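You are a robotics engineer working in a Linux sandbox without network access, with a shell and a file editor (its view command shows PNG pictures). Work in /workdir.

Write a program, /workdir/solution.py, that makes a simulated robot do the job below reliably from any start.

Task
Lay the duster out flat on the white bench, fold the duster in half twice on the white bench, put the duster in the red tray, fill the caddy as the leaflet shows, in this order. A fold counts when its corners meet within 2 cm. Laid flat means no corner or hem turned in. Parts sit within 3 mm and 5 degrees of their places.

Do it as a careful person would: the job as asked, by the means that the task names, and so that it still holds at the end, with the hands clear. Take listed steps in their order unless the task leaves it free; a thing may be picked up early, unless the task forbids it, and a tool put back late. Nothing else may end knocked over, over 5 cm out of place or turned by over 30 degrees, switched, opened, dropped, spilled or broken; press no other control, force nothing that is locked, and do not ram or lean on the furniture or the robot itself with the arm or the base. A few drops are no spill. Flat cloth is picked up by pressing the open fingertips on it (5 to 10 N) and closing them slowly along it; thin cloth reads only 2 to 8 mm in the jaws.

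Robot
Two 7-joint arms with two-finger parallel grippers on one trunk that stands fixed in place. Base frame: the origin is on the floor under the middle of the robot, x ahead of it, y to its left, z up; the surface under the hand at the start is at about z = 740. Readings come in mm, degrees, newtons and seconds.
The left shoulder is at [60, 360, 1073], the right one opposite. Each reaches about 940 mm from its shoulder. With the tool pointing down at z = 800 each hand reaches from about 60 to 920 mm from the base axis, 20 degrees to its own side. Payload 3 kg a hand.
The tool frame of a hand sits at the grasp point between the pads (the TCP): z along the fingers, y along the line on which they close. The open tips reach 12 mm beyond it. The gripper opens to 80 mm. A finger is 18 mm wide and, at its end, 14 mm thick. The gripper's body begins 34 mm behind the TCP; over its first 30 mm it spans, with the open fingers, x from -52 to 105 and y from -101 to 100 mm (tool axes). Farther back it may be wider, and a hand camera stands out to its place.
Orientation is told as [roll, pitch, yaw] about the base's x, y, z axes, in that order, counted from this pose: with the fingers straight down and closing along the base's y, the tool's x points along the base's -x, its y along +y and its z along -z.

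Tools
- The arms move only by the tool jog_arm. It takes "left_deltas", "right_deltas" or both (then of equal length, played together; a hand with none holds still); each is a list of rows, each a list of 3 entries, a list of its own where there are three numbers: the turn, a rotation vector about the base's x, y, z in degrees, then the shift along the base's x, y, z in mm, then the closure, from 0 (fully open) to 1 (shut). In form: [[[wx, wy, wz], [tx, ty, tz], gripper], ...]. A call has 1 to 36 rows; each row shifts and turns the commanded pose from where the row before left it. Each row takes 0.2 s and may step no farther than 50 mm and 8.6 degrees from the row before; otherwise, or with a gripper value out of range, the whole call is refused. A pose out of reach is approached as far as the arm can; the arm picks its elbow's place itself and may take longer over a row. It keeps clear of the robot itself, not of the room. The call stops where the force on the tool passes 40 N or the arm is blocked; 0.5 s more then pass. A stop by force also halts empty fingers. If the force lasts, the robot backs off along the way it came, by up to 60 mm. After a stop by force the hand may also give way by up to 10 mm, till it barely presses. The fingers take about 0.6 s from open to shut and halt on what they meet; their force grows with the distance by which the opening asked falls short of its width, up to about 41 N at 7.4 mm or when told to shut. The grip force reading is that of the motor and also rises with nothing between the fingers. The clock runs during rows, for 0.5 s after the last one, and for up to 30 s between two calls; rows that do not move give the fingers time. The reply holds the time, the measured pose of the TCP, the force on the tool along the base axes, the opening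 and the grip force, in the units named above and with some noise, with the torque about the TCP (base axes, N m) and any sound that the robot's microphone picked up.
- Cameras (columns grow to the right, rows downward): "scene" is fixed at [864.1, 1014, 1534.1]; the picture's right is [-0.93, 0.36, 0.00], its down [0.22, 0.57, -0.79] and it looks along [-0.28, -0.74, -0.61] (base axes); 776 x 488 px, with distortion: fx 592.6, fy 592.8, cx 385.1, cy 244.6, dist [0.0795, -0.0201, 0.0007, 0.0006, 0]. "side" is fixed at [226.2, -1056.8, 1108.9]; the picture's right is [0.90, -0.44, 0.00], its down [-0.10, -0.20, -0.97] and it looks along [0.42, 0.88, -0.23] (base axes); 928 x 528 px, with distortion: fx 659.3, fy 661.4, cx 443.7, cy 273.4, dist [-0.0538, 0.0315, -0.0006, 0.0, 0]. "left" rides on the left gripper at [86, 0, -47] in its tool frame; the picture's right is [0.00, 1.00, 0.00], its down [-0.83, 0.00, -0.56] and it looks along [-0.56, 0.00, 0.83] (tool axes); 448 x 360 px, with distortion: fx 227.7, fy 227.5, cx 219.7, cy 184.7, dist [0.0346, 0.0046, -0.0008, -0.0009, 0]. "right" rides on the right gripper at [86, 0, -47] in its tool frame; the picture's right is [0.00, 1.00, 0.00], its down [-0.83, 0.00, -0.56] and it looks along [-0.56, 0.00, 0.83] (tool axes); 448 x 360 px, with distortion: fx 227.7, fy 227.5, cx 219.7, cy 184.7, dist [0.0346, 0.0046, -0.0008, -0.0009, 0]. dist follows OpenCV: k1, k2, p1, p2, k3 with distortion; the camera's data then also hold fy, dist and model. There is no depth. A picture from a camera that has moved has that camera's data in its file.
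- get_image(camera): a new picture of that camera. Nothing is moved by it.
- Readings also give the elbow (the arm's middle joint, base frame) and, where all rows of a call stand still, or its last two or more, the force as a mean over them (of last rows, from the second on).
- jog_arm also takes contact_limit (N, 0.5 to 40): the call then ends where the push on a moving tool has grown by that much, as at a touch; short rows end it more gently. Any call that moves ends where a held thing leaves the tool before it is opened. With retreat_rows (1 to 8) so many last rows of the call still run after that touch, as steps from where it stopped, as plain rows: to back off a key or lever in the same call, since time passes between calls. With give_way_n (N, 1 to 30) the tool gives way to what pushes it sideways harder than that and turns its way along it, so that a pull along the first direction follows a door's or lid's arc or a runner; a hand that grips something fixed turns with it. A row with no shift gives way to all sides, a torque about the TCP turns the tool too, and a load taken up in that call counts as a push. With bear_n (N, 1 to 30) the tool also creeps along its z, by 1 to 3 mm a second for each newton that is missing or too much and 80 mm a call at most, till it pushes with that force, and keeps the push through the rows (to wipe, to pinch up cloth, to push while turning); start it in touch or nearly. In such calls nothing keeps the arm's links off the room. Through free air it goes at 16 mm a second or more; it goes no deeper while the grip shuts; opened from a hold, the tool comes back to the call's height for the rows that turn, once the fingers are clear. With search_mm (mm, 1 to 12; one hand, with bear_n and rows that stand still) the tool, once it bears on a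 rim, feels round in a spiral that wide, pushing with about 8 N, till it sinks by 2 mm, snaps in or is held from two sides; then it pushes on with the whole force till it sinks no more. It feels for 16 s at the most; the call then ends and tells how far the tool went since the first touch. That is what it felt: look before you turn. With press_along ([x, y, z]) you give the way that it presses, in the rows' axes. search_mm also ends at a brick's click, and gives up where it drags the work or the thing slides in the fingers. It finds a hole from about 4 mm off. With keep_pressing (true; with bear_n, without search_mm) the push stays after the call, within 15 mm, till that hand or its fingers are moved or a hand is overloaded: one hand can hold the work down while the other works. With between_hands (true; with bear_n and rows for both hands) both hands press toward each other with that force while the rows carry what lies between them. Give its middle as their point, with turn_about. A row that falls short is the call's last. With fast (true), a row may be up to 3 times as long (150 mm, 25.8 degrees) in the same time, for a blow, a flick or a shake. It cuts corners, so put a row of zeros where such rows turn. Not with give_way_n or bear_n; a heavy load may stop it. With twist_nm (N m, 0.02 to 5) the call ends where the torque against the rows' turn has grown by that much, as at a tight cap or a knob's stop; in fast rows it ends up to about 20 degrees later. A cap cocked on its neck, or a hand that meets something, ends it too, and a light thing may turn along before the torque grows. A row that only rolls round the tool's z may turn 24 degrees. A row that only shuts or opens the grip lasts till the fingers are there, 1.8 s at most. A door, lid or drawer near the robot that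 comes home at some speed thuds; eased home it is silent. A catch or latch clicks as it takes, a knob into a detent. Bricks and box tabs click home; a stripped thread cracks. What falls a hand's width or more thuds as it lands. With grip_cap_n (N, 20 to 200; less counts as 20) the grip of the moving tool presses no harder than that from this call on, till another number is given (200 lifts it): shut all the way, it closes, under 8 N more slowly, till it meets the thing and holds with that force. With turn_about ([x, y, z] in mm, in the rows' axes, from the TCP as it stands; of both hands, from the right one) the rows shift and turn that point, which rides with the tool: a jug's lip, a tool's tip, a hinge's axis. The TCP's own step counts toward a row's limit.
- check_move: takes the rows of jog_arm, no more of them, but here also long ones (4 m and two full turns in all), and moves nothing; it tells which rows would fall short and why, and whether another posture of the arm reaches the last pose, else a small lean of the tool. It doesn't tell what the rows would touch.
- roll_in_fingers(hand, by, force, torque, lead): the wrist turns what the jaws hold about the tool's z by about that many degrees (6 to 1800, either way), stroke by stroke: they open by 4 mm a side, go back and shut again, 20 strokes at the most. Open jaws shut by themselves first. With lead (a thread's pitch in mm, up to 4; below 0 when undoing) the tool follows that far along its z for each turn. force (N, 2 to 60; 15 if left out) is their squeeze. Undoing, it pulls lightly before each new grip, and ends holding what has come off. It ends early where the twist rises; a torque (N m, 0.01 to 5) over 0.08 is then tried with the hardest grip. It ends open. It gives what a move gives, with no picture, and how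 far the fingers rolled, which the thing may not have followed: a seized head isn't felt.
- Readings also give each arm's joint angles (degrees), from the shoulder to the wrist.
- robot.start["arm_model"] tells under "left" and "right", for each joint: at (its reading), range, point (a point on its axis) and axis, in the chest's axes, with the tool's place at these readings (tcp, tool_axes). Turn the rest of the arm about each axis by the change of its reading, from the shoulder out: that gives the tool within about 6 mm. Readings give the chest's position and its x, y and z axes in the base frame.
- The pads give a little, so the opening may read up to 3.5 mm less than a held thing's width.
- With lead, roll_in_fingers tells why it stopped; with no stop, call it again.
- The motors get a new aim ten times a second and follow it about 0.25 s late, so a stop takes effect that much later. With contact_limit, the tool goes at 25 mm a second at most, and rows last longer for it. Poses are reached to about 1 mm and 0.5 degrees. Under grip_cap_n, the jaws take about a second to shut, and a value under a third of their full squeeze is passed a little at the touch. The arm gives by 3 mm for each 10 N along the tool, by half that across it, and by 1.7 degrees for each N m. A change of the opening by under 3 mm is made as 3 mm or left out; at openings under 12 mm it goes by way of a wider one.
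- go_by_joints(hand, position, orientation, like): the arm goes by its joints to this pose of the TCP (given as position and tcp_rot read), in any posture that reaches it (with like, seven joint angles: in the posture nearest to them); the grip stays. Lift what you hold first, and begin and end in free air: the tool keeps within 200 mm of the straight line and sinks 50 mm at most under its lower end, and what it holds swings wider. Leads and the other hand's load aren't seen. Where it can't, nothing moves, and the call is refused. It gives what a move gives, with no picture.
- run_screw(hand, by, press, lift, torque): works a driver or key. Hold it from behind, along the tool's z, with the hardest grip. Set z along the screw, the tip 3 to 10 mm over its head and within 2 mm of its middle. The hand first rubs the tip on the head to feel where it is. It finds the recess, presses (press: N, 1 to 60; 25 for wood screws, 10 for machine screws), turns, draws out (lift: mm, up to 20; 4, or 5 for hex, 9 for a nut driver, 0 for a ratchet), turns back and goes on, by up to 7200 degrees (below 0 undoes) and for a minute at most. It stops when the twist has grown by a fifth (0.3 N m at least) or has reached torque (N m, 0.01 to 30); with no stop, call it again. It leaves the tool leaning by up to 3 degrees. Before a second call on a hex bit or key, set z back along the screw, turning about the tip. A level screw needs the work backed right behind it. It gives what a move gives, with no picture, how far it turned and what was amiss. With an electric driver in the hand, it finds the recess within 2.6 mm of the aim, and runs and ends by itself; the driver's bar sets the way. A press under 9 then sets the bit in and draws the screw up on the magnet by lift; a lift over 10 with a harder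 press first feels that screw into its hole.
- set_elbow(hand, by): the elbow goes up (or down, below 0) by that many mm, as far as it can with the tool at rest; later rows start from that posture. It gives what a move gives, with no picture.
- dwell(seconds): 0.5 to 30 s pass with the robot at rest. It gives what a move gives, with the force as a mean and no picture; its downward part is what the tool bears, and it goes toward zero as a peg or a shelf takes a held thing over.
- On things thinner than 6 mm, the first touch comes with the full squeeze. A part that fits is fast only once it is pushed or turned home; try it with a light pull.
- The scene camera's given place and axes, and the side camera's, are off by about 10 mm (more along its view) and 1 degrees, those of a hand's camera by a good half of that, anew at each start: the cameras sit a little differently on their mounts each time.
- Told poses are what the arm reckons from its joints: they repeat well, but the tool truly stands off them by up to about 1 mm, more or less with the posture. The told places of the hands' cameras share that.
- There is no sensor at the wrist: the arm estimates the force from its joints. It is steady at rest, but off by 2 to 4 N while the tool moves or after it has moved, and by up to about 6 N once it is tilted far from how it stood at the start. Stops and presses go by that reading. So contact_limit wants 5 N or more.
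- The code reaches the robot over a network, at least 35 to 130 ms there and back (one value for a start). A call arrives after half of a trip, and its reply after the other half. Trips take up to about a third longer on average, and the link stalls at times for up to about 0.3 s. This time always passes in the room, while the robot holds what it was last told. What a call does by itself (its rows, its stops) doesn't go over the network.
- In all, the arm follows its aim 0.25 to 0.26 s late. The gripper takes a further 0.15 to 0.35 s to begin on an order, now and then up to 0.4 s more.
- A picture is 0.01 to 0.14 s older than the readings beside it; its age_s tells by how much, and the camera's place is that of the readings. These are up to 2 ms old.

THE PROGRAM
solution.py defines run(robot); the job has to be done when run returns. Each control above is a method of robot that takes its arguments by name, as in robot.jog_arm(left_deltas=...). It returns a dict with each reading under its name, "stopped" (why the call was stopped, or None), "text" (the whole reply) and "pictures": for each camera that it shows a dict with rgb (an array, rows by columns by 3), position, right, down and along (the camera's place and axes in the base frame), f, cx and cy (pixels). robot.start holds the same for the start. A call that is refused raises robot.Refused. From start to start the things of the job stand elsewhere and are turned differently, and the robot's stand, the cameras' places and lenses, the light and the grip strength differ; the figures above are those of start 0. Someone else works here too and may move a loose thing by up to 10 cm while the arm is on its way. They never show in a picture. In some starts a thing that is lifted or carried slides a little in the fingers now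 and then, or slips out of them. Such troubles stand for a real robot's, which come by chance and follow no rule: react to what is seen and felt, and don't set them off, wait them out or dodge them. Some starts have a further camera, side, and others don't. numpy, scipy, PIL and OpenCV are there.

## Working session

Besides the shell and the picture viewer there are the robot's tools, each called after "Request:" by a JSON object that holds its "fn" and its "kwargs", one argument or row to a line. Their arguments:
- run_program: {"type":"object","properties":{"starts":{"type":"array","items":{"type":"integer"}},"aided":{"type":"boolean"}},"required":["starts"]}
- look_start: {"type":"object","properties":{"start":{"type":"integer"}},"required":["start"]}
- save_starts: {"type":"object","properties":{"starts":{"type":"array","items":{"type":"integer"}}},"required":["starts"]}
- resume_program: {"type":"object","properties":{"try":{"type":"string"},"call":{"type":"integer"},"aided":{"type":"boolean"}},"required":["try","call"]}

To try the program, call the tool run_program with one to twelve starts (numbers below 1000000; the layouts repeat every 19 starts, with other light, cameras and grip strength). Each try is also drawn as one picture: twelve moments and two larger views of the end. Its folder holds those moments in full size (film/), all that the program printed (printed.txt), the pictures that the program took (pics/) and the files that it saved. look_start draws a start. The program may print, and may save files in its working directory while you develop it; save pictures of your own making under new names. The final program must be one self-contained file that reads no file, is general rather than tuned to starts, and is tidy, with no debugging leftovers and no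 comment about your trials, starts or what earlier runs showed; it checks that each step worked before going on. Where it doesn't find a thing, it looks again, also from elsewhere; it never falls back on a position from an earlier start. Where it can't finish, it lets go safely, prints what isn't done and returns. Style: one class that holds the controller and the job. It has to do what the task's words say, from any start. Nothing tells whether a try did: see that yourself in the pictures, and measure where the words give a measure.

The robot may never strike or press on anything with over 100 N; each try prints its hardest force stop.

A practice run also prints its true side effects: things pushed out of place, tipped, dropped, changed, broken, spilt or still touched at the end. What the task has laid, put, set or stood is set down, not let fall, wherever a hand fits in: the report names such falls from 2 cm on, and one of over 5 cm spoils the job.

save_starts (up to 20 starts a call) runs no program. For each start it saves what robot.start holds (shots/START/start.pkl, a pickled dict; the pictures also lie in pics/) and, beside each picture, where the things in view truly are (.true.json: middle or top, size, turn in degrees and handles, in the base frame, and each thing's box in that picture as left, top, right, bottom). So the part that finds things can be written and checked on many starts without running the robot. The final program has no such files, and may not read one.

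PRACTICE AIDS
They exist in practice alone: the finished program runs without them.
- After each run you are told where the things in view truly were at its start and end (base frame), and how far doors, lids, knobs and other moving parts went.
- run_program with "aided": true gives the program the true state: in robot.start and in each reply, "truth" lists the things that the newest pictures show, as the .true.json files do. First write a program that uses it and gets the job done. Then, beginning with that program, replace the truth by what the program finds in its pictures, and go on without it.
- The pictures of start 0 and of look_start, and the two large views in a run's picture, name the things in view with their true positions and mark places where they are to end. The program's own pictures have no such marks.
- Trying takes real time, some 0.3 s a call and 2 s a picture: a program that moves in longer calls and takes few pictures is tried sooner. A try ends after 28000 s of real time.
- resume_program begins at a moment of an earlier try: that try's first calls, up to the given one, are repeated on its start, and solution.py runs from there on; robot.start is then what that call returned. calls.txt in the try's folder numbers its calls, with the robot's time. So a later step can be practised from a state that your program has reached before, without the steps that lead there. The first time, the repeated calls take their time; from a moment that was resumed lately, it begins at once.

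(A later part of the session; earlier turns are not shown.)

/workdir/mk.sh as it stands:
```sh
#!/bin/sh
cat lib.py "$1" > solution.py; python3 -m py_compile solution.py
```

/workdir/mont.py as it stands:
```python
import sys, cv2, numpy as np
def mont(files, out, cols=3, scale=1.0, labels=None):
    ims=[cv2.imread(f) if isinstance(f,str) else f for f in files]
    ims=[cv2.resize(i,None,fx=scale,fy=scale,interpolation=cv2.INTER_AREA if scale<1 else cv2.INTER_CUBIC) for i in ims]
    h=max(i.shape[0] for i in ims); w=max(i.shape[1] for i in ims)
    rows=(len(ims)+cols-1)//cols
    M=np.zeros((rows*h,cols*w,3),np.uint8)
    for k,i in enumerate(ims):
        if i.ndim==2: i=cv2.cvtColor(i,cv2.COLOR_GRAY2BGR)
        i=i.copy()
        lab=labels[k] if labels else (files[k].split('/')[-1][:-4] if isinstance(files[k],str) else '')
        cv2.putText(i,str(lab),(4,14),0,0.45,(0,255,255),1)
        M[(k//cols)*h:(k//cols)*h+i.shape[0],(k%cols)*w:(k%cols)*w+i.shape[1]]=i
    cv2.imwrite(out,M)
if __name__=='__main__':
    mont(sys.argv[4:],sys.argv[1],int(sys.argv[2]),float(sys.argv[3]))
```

Request:
{"fn": "run_program", "kwargs": {
  "starts": [0,1,3,8],
  "aided": true
}}

```text
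start 0: the program ran to its end; ended at 35 s after 20 calls; force stops 0; side effects: kit cloth is still touched; picture: runs/003_start0/film.png
truly, at the start (base frame, mm): duster middle [550.0, -4.0, 762.0], its own corners [[452.0, 65.0, 750.0], [511.0, -35.0, 742.0], [512.0, -84.0, 755.0], [622.0, 50.0, 741.0]], 28% lying open; white bench top [648.0, 50.0, 740.0], turned -90.0 degrees; red tray top [498.0, -275.0, 744.0], turned -90.0 degrees; cleaning caddy middle [621.0, 270.0, 757.0], turned -176.0 degrees; alcohol bottle middle [447.0, 396.0, 792.0], turned -6.0 degrees; swab tube middle [419.0, 326.0, 791.0], turned 10.0 degrees; contact cleaner can middle [482.0, 592.0, 794.0], turned -78.0 degrees; inspection loupe middle [414.0, 464.0, 769.0], turned 41.0 degrees; abrasive block middle [525.0, 416.0, 772.0], turned -118.0 degrees; grease pot middle [448.0, 218.0, 770.0], turned 63.0 degrees; terminal brush middle [355.0, 509.0, 781.0], turned -93.0 degrees; red tray middle [498.0, -275.0, 752.0], turned -90.0 degrees; leaflet middle [854.0, 342.0, 873.0], turned -87.0 degrees
truly, at the end (base frame, mm): duster middle [499.0, 10.0, 1123.0], its own corners [[450.0, -75.0, 1073.0], [536.0, 60.0, 908.0], [471.0, -25.0, 1028.0], [467.0, -13.0, 1331.0]], 13% lying open; white bench top [648.0, 50.0, 740.0], turned -90.0 degrees; red tray top [498.0, -275.0, 744.0], turned -90.0 degrees; cleaning caddy middle [621.0, 270.0, 757.0], turned -176.0 degrees; alcohol bottle middle [447.0, 396.0, 792.0], turned -6.0 degrees; swab tube middle [419.0, 326.0, 791.0], turned 10.0 degrees; contact cleaner can middle [482.0, 592.0, 794.0], turned -78.0 degrees; inspection loupe middle [414.0, 464.0, 769.0], turned 41.0 degrees; abrasive block middle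 [525.0, 416.0, 772.0], turned -118.0 degrees; grease pot middle [448.0, 218.0, 770.0], turned 63.0 degrees; terminal brush middle [355.0, 509.0, 781.0], turned -93.0 degrees
, 1234.0], 'corners': [[372.0, 41.0, 1243.0], [405.0, -63.0, 1222.0], [503.0, -51.0, 1141.0], [494.0, 55.0, 1146.0]], 'top_z': 1339.0, 'own_corners': [[372.0, 41.0, 1243.0], [445.0, -29.0, 1186.0], [454.0, -70.0, 1146.0], [503.0, 35.0, 1121.0]], 'lies_open': 0.13}
[ 16.5|   72] near {'centre': [458.0, -1.0, 1234.0], 'corners': [[371.0, 38.0, 1243.0], [407.0, -64.0, 1221.0], [510.0, -45.0, 1142.0], [494.0, 57.0, 1147.0]], 'top_z': 1339.0, 'own_corners': [[371.0, 38.0, 1243.0], [448.0, -29.0, 1185.0], [465.0, -72.0, 1146.0], [503.0, 37.0, 1122.0]], 'lies_open': 0.13}
[ 18.0|   78]  left [504.4, 33.3, 1139.4] [0.0, 75.0, 110.1] F [-0.6, 1.7, 2.3] w 80.0 0.1 None
[ 19.7|   84] air grasp left [504.6, 33.7, 1139.2] [0.0, 75.0, 110.2] F [-0.4, 1.6, 2.0] w 2.0 41.2 None
[ 27.1|  115]  right [380.1, -330.3, 1230.2] [179.4, 79.9, 69.5] F [-2.0, -7.4, -0.7] w 79.5 0.0 None
[ 27.1|  115]  left [481.6, 0.2, 1330.5] [-0.3, 0.1, 0.0] F [1.0, 0.7, -2.9] w 2.0 41.7 None
[ 27.1|  119] corner hang {'centre': [462.0, 8.0, 1127.0], 'corners': [[402.0, 20.0, 910.0], [461.0, -80.0, 1008.0], [559.0, 34.0, 1080.0], [438.0, 78.0, 994.0]], 'top_z': 1355.0, 'own_corners': [[559.0, 34.0, 1080.0], [402.0, 20.0, 910.0], [513.0, 2.0, 1031.0], [501.0, 0.0, 1332.0]], 'lies_open': 0.14}
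[ 29.6|  128]  left [478.8, -0.2, 1329.9] [0.3, 0.0, -45.3] F [-0.8, -0.1, -0.6] w 2.0 41.3 None
[ 29.6|  131] corner hang {'centre': [469.0, 19.0, 1124.0], 'corners': [[454.0, 87.0, 969.0], [399.0, -35.0, 1000.0], [544.0, -39.0, 1075.0], [543.0, 57.0, 1031.0]], 'top_z': 1352.0, 'own_corners': [[544.0, -39.0, 1075.0], [432.0, 65.0, 908.0], [501.0, -16.0, 1029.0], [492.0, -14.0, 1332.0]], 'lies_open': 0.14}
[ 32.0|  139]  left [480.1, -0.1, 1330.5] [0.1, -0.1, -89.9] F [1.5, 0.3, -2.1] w 2.0 41.1 None
[ 32.0|  141] corner hang {'centre': [485.0, 20.0, 1124.0], 'corners': [[397.0, 25.0, 993.0], [514.0, -75.0, 1074.0], [566.0, 13.0, 1029.0], [508.0, 89.0, 969.0]], 'top_z': 1352.0, 'own_corners': [[514.0, -75.0, 1074.0], [479.0, 82.0, 909.0], [489.0, -27.0, 1030.0], [480.0, -20.0, 1332.0]], 'lies_open': 0.14}
[ 34.4|  150]  left [480.3, -0.1, 1329.1] [0.1, -0.2, -135.0] F [-1.3, -1.2, 1.5] w 2.0 41.4 None
[ 34.4|  155] corner hang {'centre': [499.0, 10.0, 1123.0], 'corners': [[440.0, 76.0, 991.0], [446.0, -71.0, 1072.0], [550.0, -54.0, 1028.0], [574.0, 33.0, 958.0]], 'top_z': 1351.0, 'own_corners': [[446.0, -71.0, 1072.0], [538.0, 58.0, 907.0], [469.0, -24.0, 1028.0], [467.0, -13.0, 1331.0]], 'lies_open': 0.14}

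start 1: the program ran to its end; ended at 35 s after 20 calls; force stops 0; side effects: none; picture: runs/003_start1/film.png
truly, at the start (base frame, mm): duster middle [618.0, -84.0, 762.0], its own corners [[515.0, -71.0, 747.0], [587.0, -127.0, 741.0], [587.0, -180.0, 749.0], [633.0, 16.0, 741.0]], 21% lying open; white bench top [698.0, -50.0, 740.0], turned -90.0 degrees; red tray top [548.0, -375.0, 744.0], turned -90.0 degrees; cleaning caddy middle [615.0, 269.0, 757.0], turned 142.0 degrees; alcohol bottle middle [440.0, 329.0, 792.0], turned 83.0 degrees; swab tube middle [372.0, 362.0, 791.0], turned -125.0 degrees; contact cleaner can middle [422.0, 74.0, 794.0], turned 111.0 degrees; inspection loupe middle [432.0, 415.0, 769.0], turned 81.0 degrees; abrasive block middle [587.0, 87.0, 772.0], turned -123.0 degrees; grease pot middle [399.0, 484.0, 770.0], turned 10.0 degrees; terminal brush middle [522.0, 475.0, 781.0], turned 139.0 degrees; leaflet middle [860.0, 168.0, 873.0], turned -90.0 degrees; red tray middle [548.0, -375.0, 752.0], turned -90.0 degrees
truly, at the end (base frame, mm): duster middle [590.0, -79.0, 750.0], its own corners [[658.0, -233.0, 741.0], [510.0, -26.0, 770.0], [574.0, 8.0, 741.0], [668.0, -52.0, 745.0]], 44% lying open; white bench top [698.0, -50.0, 740.0], turned -90.0 degrees; red tray top [548.0, -375.0, 744.0], turned -90.0 degrees; cleaning caddy middle [615.0, 269.0, 757.0], turned 142.0 degrees; alcohol bottle middle [440.0, 329.0, 792.0], turned 83.0 degrees; swab tube middle [372.0, 362.0, 791.0], turned -125.0 degrees; contact cleaner can middle [422.0, 74.0, 794.0], turned 111.0 degrees; inspection loupe middle [432.0, 415.0, 769.0], turned 81.0 degrees; abrasive block middle [587.0, 87.0, 772.0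], turned -123.0 degrees; grease pot middle [399.0, 484.0, 770.0], turned 10.0 degrees; terminal brush middle [522.0, 475.0, 781.0], turned 139.0 degrees
82.0, -6.0, 1274.0], 'corners': [[387.0, -7.0, 1234.0], [415.0, -62.0, 1228.0], [550.0, -53.0, 1254.0], [526.0, 83.0, 1242.0]], 'top_z': 1342.0, 'own_corners': [[383.0, -21.0, 1241.0], [454.0, -62.0, 1178.0], [473.0, -11.0, 1237.0], [479.0, 61.0, 1203.0]], 'lies_open': 0.18}
[ 16.1|   71] near {'centre': [481.0, -6.0, 1274.0], 'corners': [[390.0, -8.0, 1233.0], [414.0, -62.0, 1229.0], [550.0, -54.0, 1253.0], [527.0, 83.0, 1242.0]], 'top_z': 1342.0, 'own_corners': [[386.0, -21.0, 1240.0], [451.0, -61.0, 1178.0], [471.0, -11.0, 1238.0], [479.0, 63.0, 1204.0]], 'lies_open': 0.17}
[ 17.7|   79]  left [452.6, -63.9, 1194.4] [-0.2, 75.3, 109.8] F [1.7, 0.8, 3.0] w 80.1 0.1 None
[ 20.1|   88] air grasp left [452.0, -64.8, 1194.4] [-0.4, 75.4, 109.7] F [2.7, -0.1, 1.3] w 0.0 20.4 None
[ 27.7|  112]  right [380.3, -329.5, 1229.7] [178.8, 80.0, 68.6] F [-0.6, 3.2, 3.4] w 80.1 0.0 None
[ 27.7|  112]  left [479.7, 0.1, 1330.3] [0.0, 0.0, 0.1] F [0.4, -0.1, 0.9] w 0.0 21.0 None
[ 27.7|  117] corner hang {'centre': [590.0, -79.0, 750.0], 'corners': [[439.0, -88.0, 762.0], [690.0, -241.0, 744.0], [726.0, -40.0, 751.0], [517.0, 28.0, 749.0]], 'top_z': 776.0, 'own_corners': [[658.0, -233.0, 741.0], [510.0, -26.0, 770.0], [574.0, 8.0, 741.0], [668.0, -52.0, 745.0]], 'lies_open': 0.44}
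[ 30.1|  119]  left [480.0, 0.1, 1329.8] [-0.1, 0.1, -45.0] F [0.9, -1.1, 0.4] w 0.0 20.7 None
[ 30.1|  122] corner hang {'centre': [590.0, -79.0, 750.0], 'corners': [[439.0, -88.0, 762.0], [690.0, -241.0, 744.0], [726.0, -40.0, 751.0], [517.0, 28.0, 749.0]], 'top_z': 776.0, 'own_corners': [[658.0, -233.0, 741.0], [510.0, -26.0, 770.0], [574.0, 8.0, 741.0], [668.0, -52.0, 745.0]], 'lies_open': 0.44}
[ 32.6|  125]  left [479.7, -0.2, 1329.8] [0.2, -0.2, -90.3] F [0.0, 0.1, 0.9] w 0.0 20.0 None
[ 32.6|  128] corner hang {'centre': [590.0, -79.0, 750.0], 'corners': [[439.0, -88.0, 762.0], [690.0, -241.0, 744.0], [726.0, -40.0, 751.0], [517.0, 28.0, 749.0]], 'top_z': 776.0, 'own_corners': [[658.0, -233.0, 741.0], [510.0, -26.0, 770.0], [574.0, 8.0, 741.0], [668.0, -52.0, 745.0]], 'lies_open': 0.44}
[ 35.0|  130]  left [480.4, 0.2, 1330.3] [-0.1, 0.1, -134.8] F [-0.1, -0.1, -1.0] w 0.0 20.3 None
[ 35.0|  135] corner hang {'centre': [590.0, -79.0, 750.0], 'corners': [[439.0, -88.0, 762.0], [690.0, -241.0, 744.0], [726.0, -40.0, 751.0], [517.0, 28.0, 749.0]], 'top_z': 776.0, 'own_corners': [[658.0, -233.0, 741.0], [510.0, -26.0, 770.0], [574.0, 8.0, 741.0], [668.0, -52.0, 745.0]], 'lies_open': 0.44}

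start 3: the program ran to its end; ended at 35 s after 20 calls; force stops 1, the hardest at 40 N; side effects: none; picture: runs/003_start3/film.png
truly, at the start (base frame, mm): duster middle [673.0, -46.0, 763.0], its own corners [[586.0, -3.0, 756.0], [635.0, -62.0, 741.0], [648.0, -121.0, 763.0], [695.0, 54.0, 741.0]], 24% lying open; white bench top [698.0, -50.0, 740.0], turned -90.0 degrees; red tray top [548.0, -375.0, 744.0], turned -90.0 degrees; cleaning caddy middle [662.0, 286.0, 757.0], turned -173.0 degrees; alcohol bottle middle [450.0, 202.0, 792.0], turned 91.0 degrees; swab tube middle [423.0, 260.0, 791.0], turned -133.0 degrees; contact cleaner can middle [561.0, 433.0, 794.0], turned 146.0 degrees; inspection loupe middle [428.0, -21.0, 769.0], turned -109.0 degrees; abrasive block middle [476.0, 505.0, 772.0], turned 79.0 degrees; grease pot middle [444.0, 399.0, 770.0], turned 61.0 degrees; terminal brush middle [573.0, 63.0, 781.0], turned -148.0 degrees; red tray middle [548.0, -375.0, 752.0], turned -90.0 degrees
truly, at the end (base frame, mm): duster middle [675.0, -55.0, 757.0], its own corners [[584.0, -32.0, 741.0], [635.0, -61.0, 741.0], [648.0, -126.0, 766.0], [694.0, 51.0, 741.0]], 23% lying open; white bench top [698.0, -50.0, 740.0], turned -90.0 degrees; red tray top [548.0, -375.0, 744.0], turned -90.0 degrees; cleaning caddy middle [662.0, 286.0, 757.0], turned -173.0 degrees; alcohol bottle middle [450.0, 202.0, 792.0], turned 91.0 degrees; swab tube middle [423.0, 260.0, 791.0], turned -133.0 degrees; contact cleaner can middle [561.0, 433.0, 794.0], turned 146.0 degrees; inspection loupe middle [428.0, -21.0, 769.0], turned -109.0 degrees; abrasive block middle [476.0, 505.0, 772.0], turned 79.0 degrees; grease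 pot middle [444.0, 399.0, 770.0], turned 61.0 degrees; terminal brush middle [599.0, 10.0, 752.0], turned -155.0 degrees
': [[585.0, -8.0, 746.0], [650.0, -138.0, 756.0], [760.0, -126.0, 760.0], [709.0, 46.0, 741.0]], 'top_z': 797.0, 'own_corners': [[584.0, -24.0, 743.0], [635.0, -60.0, 741.0], [648.0, -125.0, 766.0], [694.0, 51.0, 741.0]], 'lies_open': 0.24}
[ 19.5|   60] STOP stopped in row 3 (left hand): the force on the tool passed its limit at 40 N (the readings are from after the stop); the commanded pose is now the measured one
[ 19.5|   60]  left [612.8, 3.8, 778.6] [-0.4, 74.9, 109.7] F [0.0, 0.6, 0.5] w 80.0 0.1 stopped in row 3 (left hand): the force on the tool passed its limit at 40 N (the readings are from after the stop); the commanded pose is now the measured one
[ 20.9|   62] air grasp left [613.0, 4.4, 778.9] [-0.4, 75.0, 109.8] F [-0.4, -0.3, -1.0] w 0.0 29.2 None
[ 28.2|   74]  right [380.7, -329.3, 1229.0] [-179.4, 80.0, 70.7] F [-1.5, -1.2, -0.4] w 80.0 0.1 None
[ 28.2|   74]  left [480.7, -0.1, 1330.5] [0.0, 0.1, 0.3] F [-0.7, 1.1, -1.0] w 0.0 29.2 None
[ 28.2|   79] corner hang {'centre': [675.0, -55.0, 757.0], 'corners': [[586.0, -16.0, 746.0], [651.0, -139.0, 756.0], [761.0, -126.0, 759.0], [694.0, 51.0, 741.0]], 'top_z': 796.0, 'own_corners': [[584.0, -32.0, 741.0], [635.0, -61.0, 741.0], [648.0, -126.0, 766.0], [694.0, 51.0, 741.0]], 'lies_open': 0.23}
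[ 30.6|   81]  left [479.9, -0.8, 1330.4] [0.2, -0.1, -45.2] F [0.8, 1.3, -1.0] w 0.0 29.0 None
[ 30.6|   84] corner hang {'centre': [675.0, -55.0, 757.0], 'corners': [[586.0, -16.0, 746.0], [651.0, -139.0, 756.0], [761.0, -126.0, 759.0], [694.0, 51.0, 741.0]], 'top_z': 796.0, 'own_corners': [[584.0, -32.0, 741.0], [635.0, -61.0, 741.0], [648.0, -126.0, 766.0], [694.0, 51.0, 741.0]], 'lies_open': 0.23}
[ 33.0|   86]  left [480.2, -0.5, 1329.1] [0.1, -0.1, -90.1] F [1.4, 1.9, -0.2] w 0.0 29.1 None
[ 33.0|   89] corner hang {'centre': [675.0, -55.0, 757.0], 'corners': [[586.0, -16.0, 746.0], [651.0, -139.0, 756.0], [761.0, -126.0, 759.0], [694.0, 51.0, 741.0]], 'top_z': 796.0, 'own_corners': [[584.0, -32.0, 741.0], [635.0, -61.0, 741.0], [648.0, -126.0, 766.0], [694.0, 51.0, 741.0]], 'lies_open': 0.23}
[ 35.3|   91]  left [479.2, 0.7, 1330.7] [0.0, 0.1, -135.1] F [-0.2, 0.0, -0.8] w 0.0 29.2 None
[ 35.3|   95] corner hang {'centre': [675.0, -55.0, 757.0], 'corners': [[586.0, -16.0, 746.0], [651.0, -139.0, 756.0], [761.0, -126.0, 759.0], [694.0, 51.0, 741.0]], 'top_z': 796.0, 'own_corners': [[584.0, -32.0, 741.0], [635.0, -61.0, 741.0], [648.0, -126.0, 766.0], [694.0, 51.0, 741.0]], 'lies_open': 0.23}

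start 8: the program ran to its end; ended at 33 s after 20 calls; force stops 0; side effects: kit cloth is still touched; picture: runs/003_start8/film.png
truly, at the start (base frame, mm): duster middle [676.0, 35.0, 765.0], its own corners [[589.0, 96.0, 752.0], [617.0, 19.0, 755.0], [612.0, -38.0, 741.0], [725.0, 128.0, 741.0]], 23% lying open; white bench top [748.0, 50.0, 740.0], turned -90.0 degrees; red tray top [598.0, -275.0, 744.0], turned -90.0 degrees; cleaning caddy middle [729.0, 270.0, 757.0], turned 75.0 degrees; alcohol bottle middle [626.0, 464.0, 792.0], turned 160.0 degrees; swab tube middle [537.0, 111.0, 791.0], turned -91.0 degrees; contact cleaner can middle [494.0, 430.0, 794.0], turned -141.0 degrees; inspection loupe middle [531.0, 255.0, 769.0], turned 39.0 degrees; abrasive block middle [595.0, 558.0, 772.0], turned 48.0 degrees; grease pot middle [707.0, 508.0, 770.0], turned 25.0 degrees; terminal brush middle [563.0, 491.0, 781.0], turned -69.0 degrees; red tray middle [598.0, -275.0, 752.0], turned -90.0 degrees
truly, at the end (base frame, mm): duster middle [498.0, 8.0, 1121.0], its own corners [[434.0, -60.0, 1070.0], [526.0, 63.0, 906.0], [526.0, -32.0, 1029.0], [469.0, -11.0, 1330.0]], 14% lying open; white bench top [748.0, 50.0, 740.0], turned -90.0 degrees; red tray top [598.0, -275.0, 744.0], turned -90.0 degrees; cleaning caddy middle [729.0, 270.0, 757.0], turned 75.0 degrees; alcohol bottle middle [626.0, 464.0, 792.0], turned 160.0 degrees; swab tube middle [537.0, 111.0, 791.0], turned -91.0 degrees; contact cleaner can middle [494.0, 430.0, 794.0], turned -141.0 degrees; inspection loupe middle [531.0, 255.0, 769.0], turned 39.0 degrees; abrasive block middle [595.0, 558.0, 772.0], turned 48.0 degrees; grease pot middle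 [707.0, 508.0, 770.0], turned 25.0 degrees; terminal brush middle [563.0, 491.0, 781.0], turned -69.0 degrees
 [478.0, 1.0, 1269.0], 'corners': [[388.0, 1.0, 1297.0], [532.0, -60.0, 1237.0], [572.0, -8.0, 1226.0], [438.0, 94.0, 1275.0]], 'top_z': 1348.0, 'own_corners': [[438.0, 94.0, 1275.0], [419.0, -20.0, 1317.0], [463.0, -49.0, 1208.0], [486.0, 48.0, 1117.0]], 'lies_open': 0.15}
[ 14.2|   65] near {'centre': [479.0, 2.0, 1269.0], 'corners': [[388.0, 1.0, 1297.0], [544.0, -57.0, 1249.0], [572.0, -8.0, 1226.0], [439.0, 94.0, 1276.0]], 'top_z': 1348.0, 'own_corners': [[439.0, 94.0, 1276.0], [419.0, -20.0, 1316.0], [462.0, -49.0, 1208.0], [500.0, 58.0, 1119.0]], 'lies_open': 0.16}
[ 15.6|   71]  left [501.0, 54.2, 1136.4] [-0.3, 75.0, 109.7] F [1.4, -3.2, 2.5] w 80.0 0.1 None
[ 17.4|   78] air grasp left [501.1, 54.5, 1136.2] [-0.1, 75.0, 110.0] F [1.5, -3.4, 2.4] w 2.1 22.6 None
[ 24.9|  112]  right [380.3, -329.8, 1230.0] [179.8, 80.2, 69.7] F [0.4, 2.1, -0.5] w 80.0 0.0 None
[ 24.9|  112]  left [481.0, 0.6, 1329.0] [0.1, 0.4, 0.4] F [1.0, -0.6, -0.6] w 2.1 23.6 None
[ 24.9|  117] corner hang {'centre': [464.0, 11.0, 1122.0], 'corners': [[422.0, -55.0, 969.0], [489.0, -61.0, 1008.0], [534.0, 75.0, 1073.0], [410.0, 70.0, 969.0]], 'top_z': 1350.0, 'own_corners': [[534.0, 75.0, 1073.0], [400.0, 17.0, 907.0], [475.0, 49.0, 1027.0], [498.0, 1.0, 1329.0]], 'lies_open': 0.14}
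[ 27.6|  127]  left [479.6, -0.4, 1329.9] [0.2, -0.4, -45.4] F [0.1, -1.1, 0.5] w 2.1 23.7 None
[ 27.6|  130] corner hang {'centre': [475.0, 18.0, 1122.0], 'corners': [[442.0, 93.0, 957.0], [430.0, -56.0, 997.0], [558.0, -47.0, 1075.0], [515.0, 77.0, 1013.0]], 'top_z': 1350.0, 'own_corners': [[558.0, -47.0, 1075.0], [422.0, 54.0, 906.0], [520.0, 38.0, 1029.0], [491.0, -12.0, 1330.0]], 'lies_open': 0.14}
[ 30.1|  138]  left [480.2, 0.1, 1330.0] [0.0, 0.4, -89.9] F [0.3, -1.0, 0.4] w 2.1 22.9 None
[ 30.1|  142] corner hang {'centre': [489.0, 18.0, 1122.0], 'corners': [[403.0, 12.0, 989.0], [481.0, -75.0, 1071.0], [562.0, 1.0, 1031.0], [519.0, 89.0, 956.0]], 'top_z': 1350.0, 'own_corners': [[481.0, -75.0, 1071.0], [476.0, 77.0, 906.0], [535.0, 8.0, 1029.0], [480.0, -16.0, 1330.0]], 'lies_open': 0.14}
[ 32.5|  151]  left [480.1, 0.6, 1330.0] [-0.1, -0.2, -134.8] F [0.3, -0.6, 0.1] w 2.1 22.8 None
[ 32.5|  154] corner hang {'centre': [498.0, 8.0, 1121.0], 'corners': [[431.0, -56.0, 1069.0], [543.0, -52.0, 1030.0], [568.0, 43.0, 956.0], [429.0, 61.0, 989.0]], 'top_z': 1349.0, 'own_corners': [[431.0, -56.0, 1069.0], [527.0, 62.0, 906.0], [524.0, -31.0, 1029.0], [469.0, -11.0, 1330.0]], 'lies_open': 0.14}
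```

```bash
cd /workdir; ls runs
```

```text
002_start0
003_start0
003_start1
003_start3
003_start8
```

```bash
cd /workdir
ls runs/003_start0/pics; python3 mont.py v/a.png 4 1 runs/003_start0/pics/0[0-9][1-9]_{left,right}.png runs/003_start0/pics/0[1-9]0_{left,right}.png runs/003_start8/pics/0[1-9]*_right.png 2>&1 | tail -1; grep -v hang runs/003_start0/printed.txt | cut -c1-250
```

```text
000_left.json
000_left.png
000_right.json
000_right.png
000_scene.json
000_scene.png
000_side.json
000_side.png
007_left.json
007_left.png
010_left.json
010_left.png
013_left.json
013_left.png
017_right.json
017_right.png
019_right.json
019_right.png
021_right.json
021_right.png
024_right.json
024_right.png
025_scene.json
025_scene.png

[  0.0|    0]  {'centre': [550.0, -4.0, 762.0], 'corners': [[452.0, 65.0, 750.0], [515.0, -110.0, 741.0], [656.0, -66.0, 744.0], [669.0, 41.0, 741.0]], 'top_z': 815.0, 'own_corners': [[452.0, 65.0, 750.0], [511.0, -35.0, 742.0], [512.0, -84.0, 755.0]
[  3.8|    4]  left [399.7, 329.8, 1119.1] [0.9, 75.0, 110.8] F [-0.6, 1.7, 1.6] w 80.0 0.1 None
[  5.4|    8]  right [550.5, -4.2, 765.5] [-0.3, 0.0, -0.1] F [0.5, -0.1, 1.1] w 48.0 0.0 None
[ 10.9|   33] pinch right [550.3, -3.8, 765.2] [-0.1, -0.1, -0.1] F [-0.9, -0.2, 2.8] w 2.5 13.7 None
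[ 14.9|   57] lift right [480.3, -0.2, 1329.8] [0.0, -0.1, 0.0] F [0.1, 1.0, -0.3] w 2.5 13.6 None
[ 14.9|   57] nopic {'centre': [457.0, -2.0, 1234.0], 'corners': [[370.0, 37.0, 1244.0], [406.0, -64.0, 1222.0], [503.0, -49.0, 1141.0], [492.0, 56.0, 1146.0]], 'top_z': 1339.0, 'own_corners': [[370.0, 37.0, 1244.0], [446.0, -29.0, 1186.0], [456.0, -
[ 16.5|   72] near {'centre': [458.0, -1.0, 1234.0], 'corners': [[371.0, 38.0, 1243.0], [407.0, -64.0, 1221.0], [510.0, -45.0, 1142.0], [494.0, 57.0, 1147.0]], 'top_z': 1339.0, 'own_corners': [[371.0, 38.0, 1243.0], [448.0, -29.0, 1185.0], [465.0, -7
[ 18.0|   78]  left [504.4, 33.3, 1139.4] [0.0, 75.0, 110.1] F [-0.6, 1.7, 2.3] w 80.0 0.1 None
[ 19.7|   84] air grasp left [504.6, 33.7, 1139.2] [0.0, 75.0, 110.2] F [-0.4, 1.6, 2.0] w 2.0 41.2 None
[ 27.1|  115]  right [380.1, -330.3, 1230.2] [179.4, 79.9, 69.5] F [-2.0, -7.4, -0.7] w 79.5 0.0 None
[ 27.1|  115]  left [481.6, 0.2, 1330.5] [-0.3, 0.1, 0.0] F [1.0, 0.7, -2.9] w 2.0 41.7 None
[ 29.6|  128]  left [478.8, -0.2, 1329.9] [0.3, 0.0, -45.3] F [-0.8, -0.1, -0.6] w 2.0 41.3 None
[ 32.0|  139]  left [480.1, -0.1, 1330.5] [0.1, -0.1, -89.9] F [1.5, 0.3, -2.1] w 2.0 41.1 None
[ 34.4|  150]  left [480.3, -0.1, 1329.1] [0.1, -0.2, -135.0] F [-1.3, -1.2, 1.5] w 2.0 41.4 None
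```

View /workdir/v/a.png

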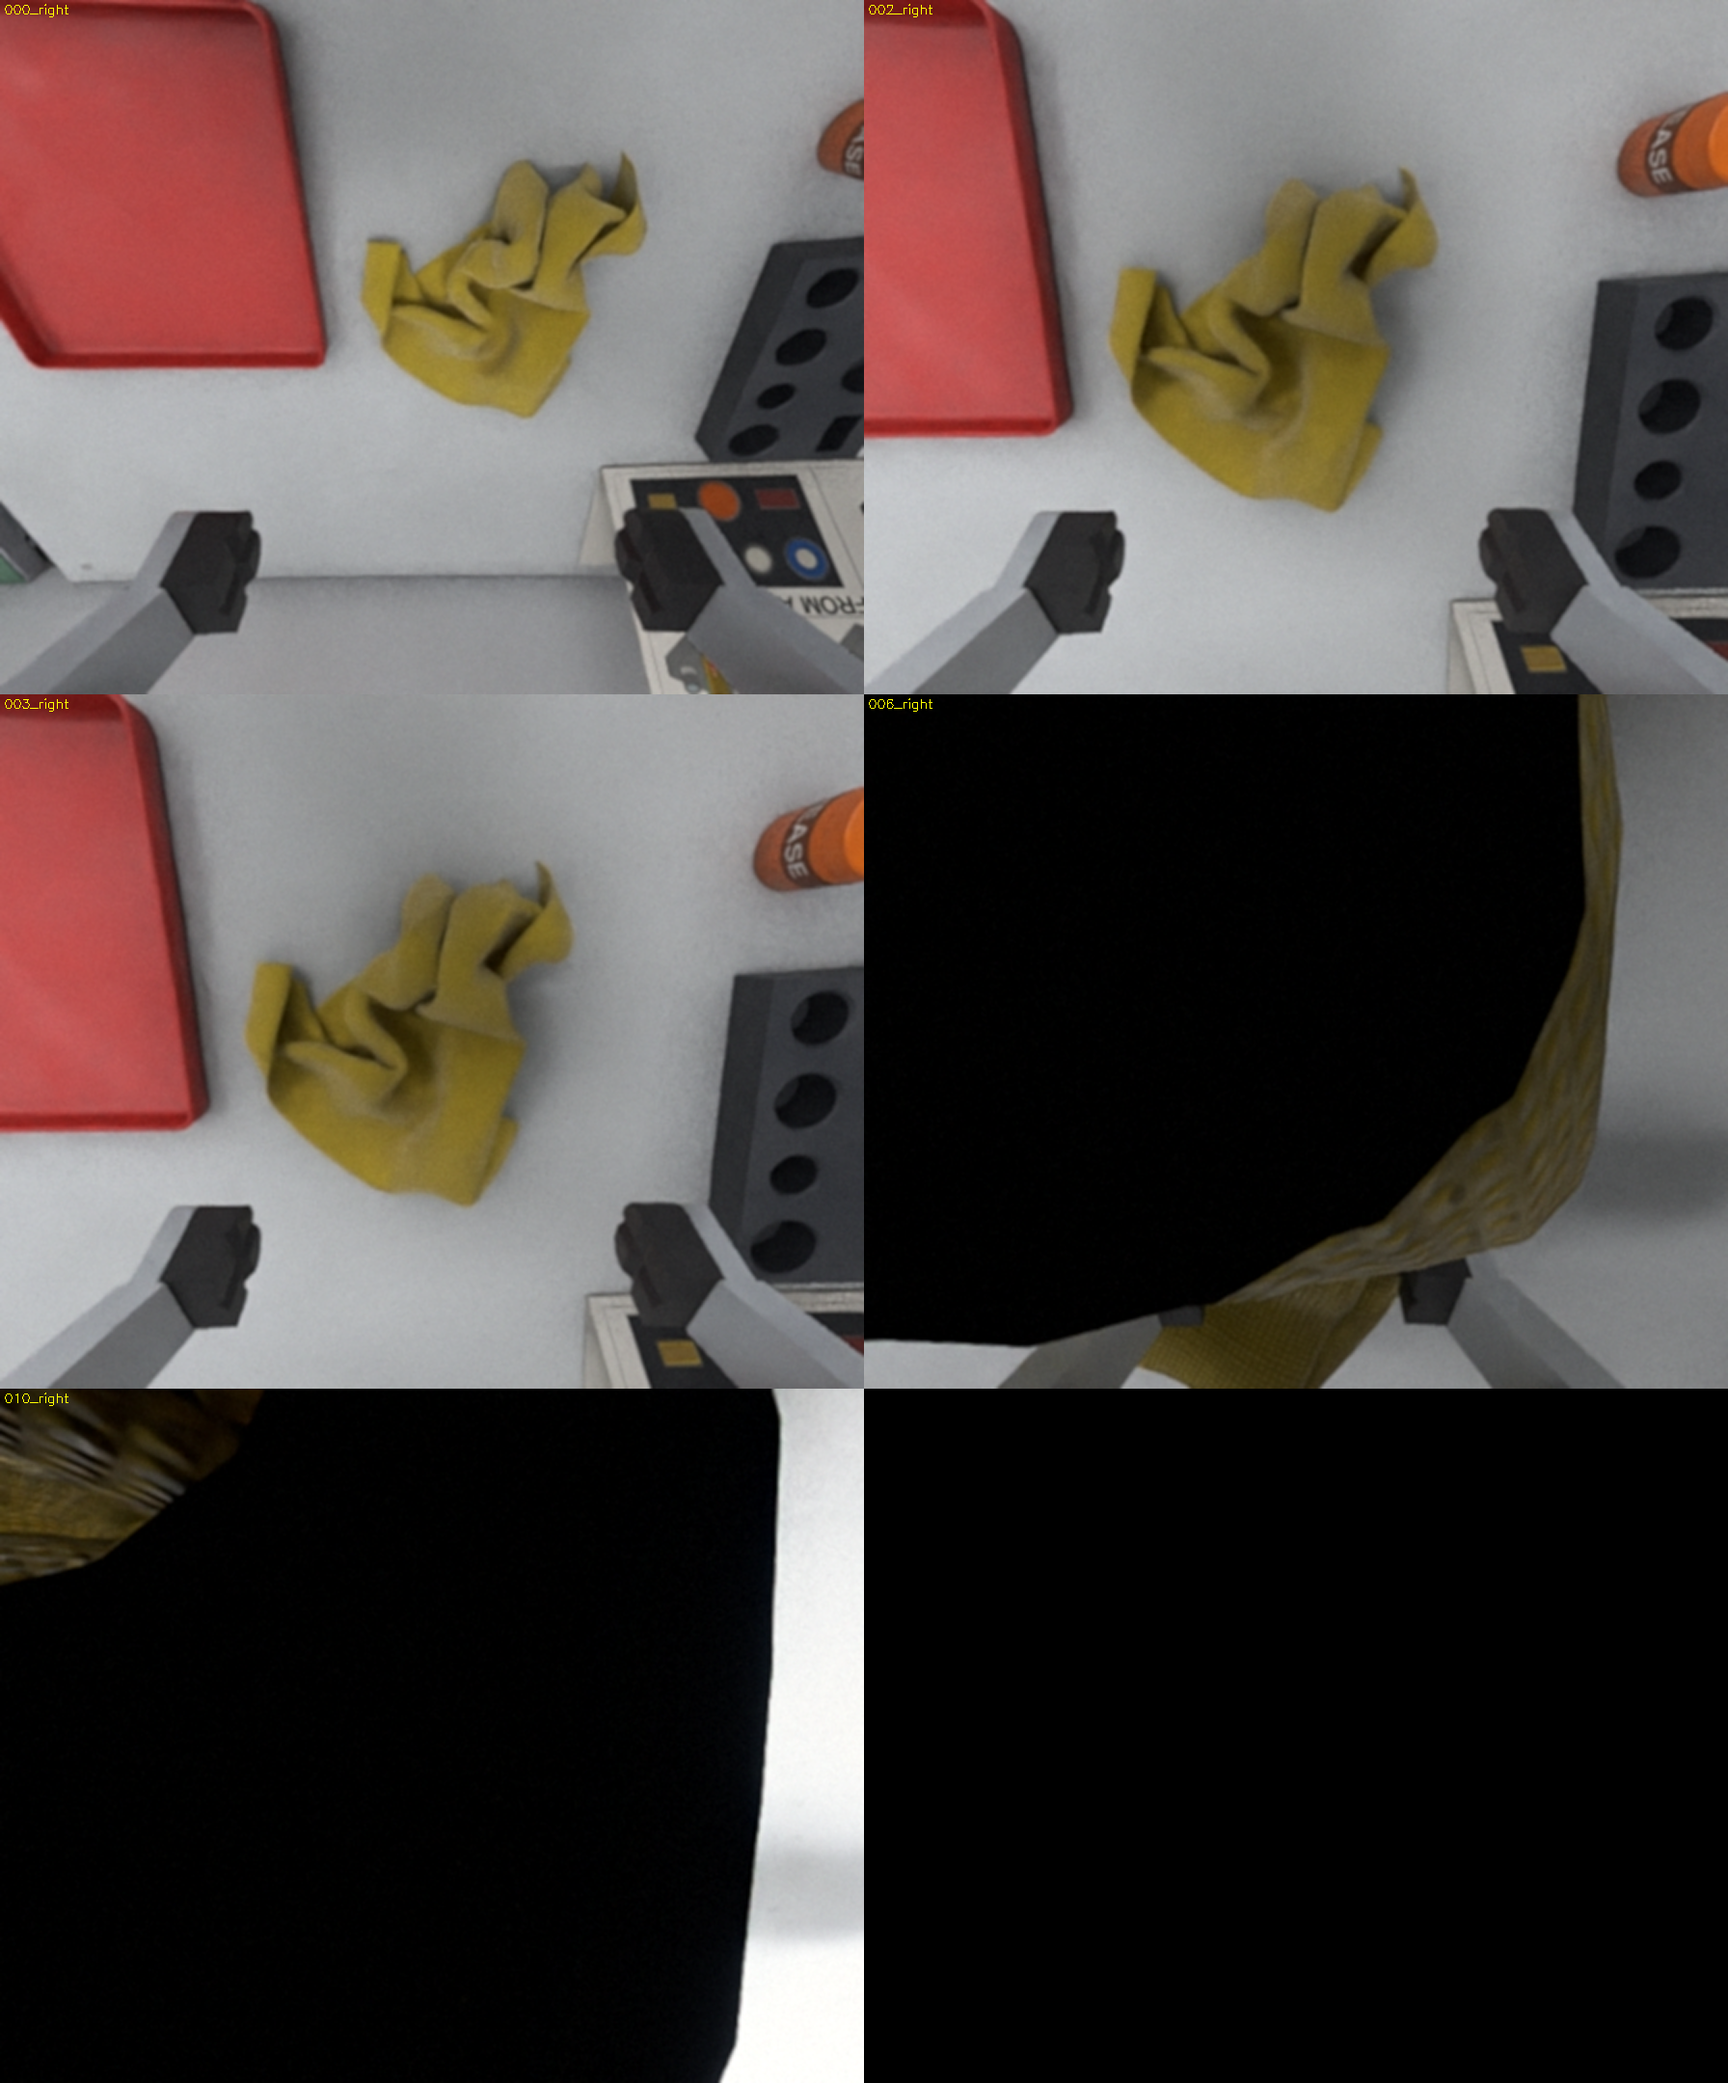

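```bash
cd /workdir; rm v/a.png; python3 mont.py v/a.png 4 0.9 $(ls runs/003_start0/pics/*.png | grep -v -e 000_ -e scene) runs/003_start1/pics/007_left.png $(ls runs/003_start8/pics/*right.png | grep -v 000_)
```

```text
(no output)
```

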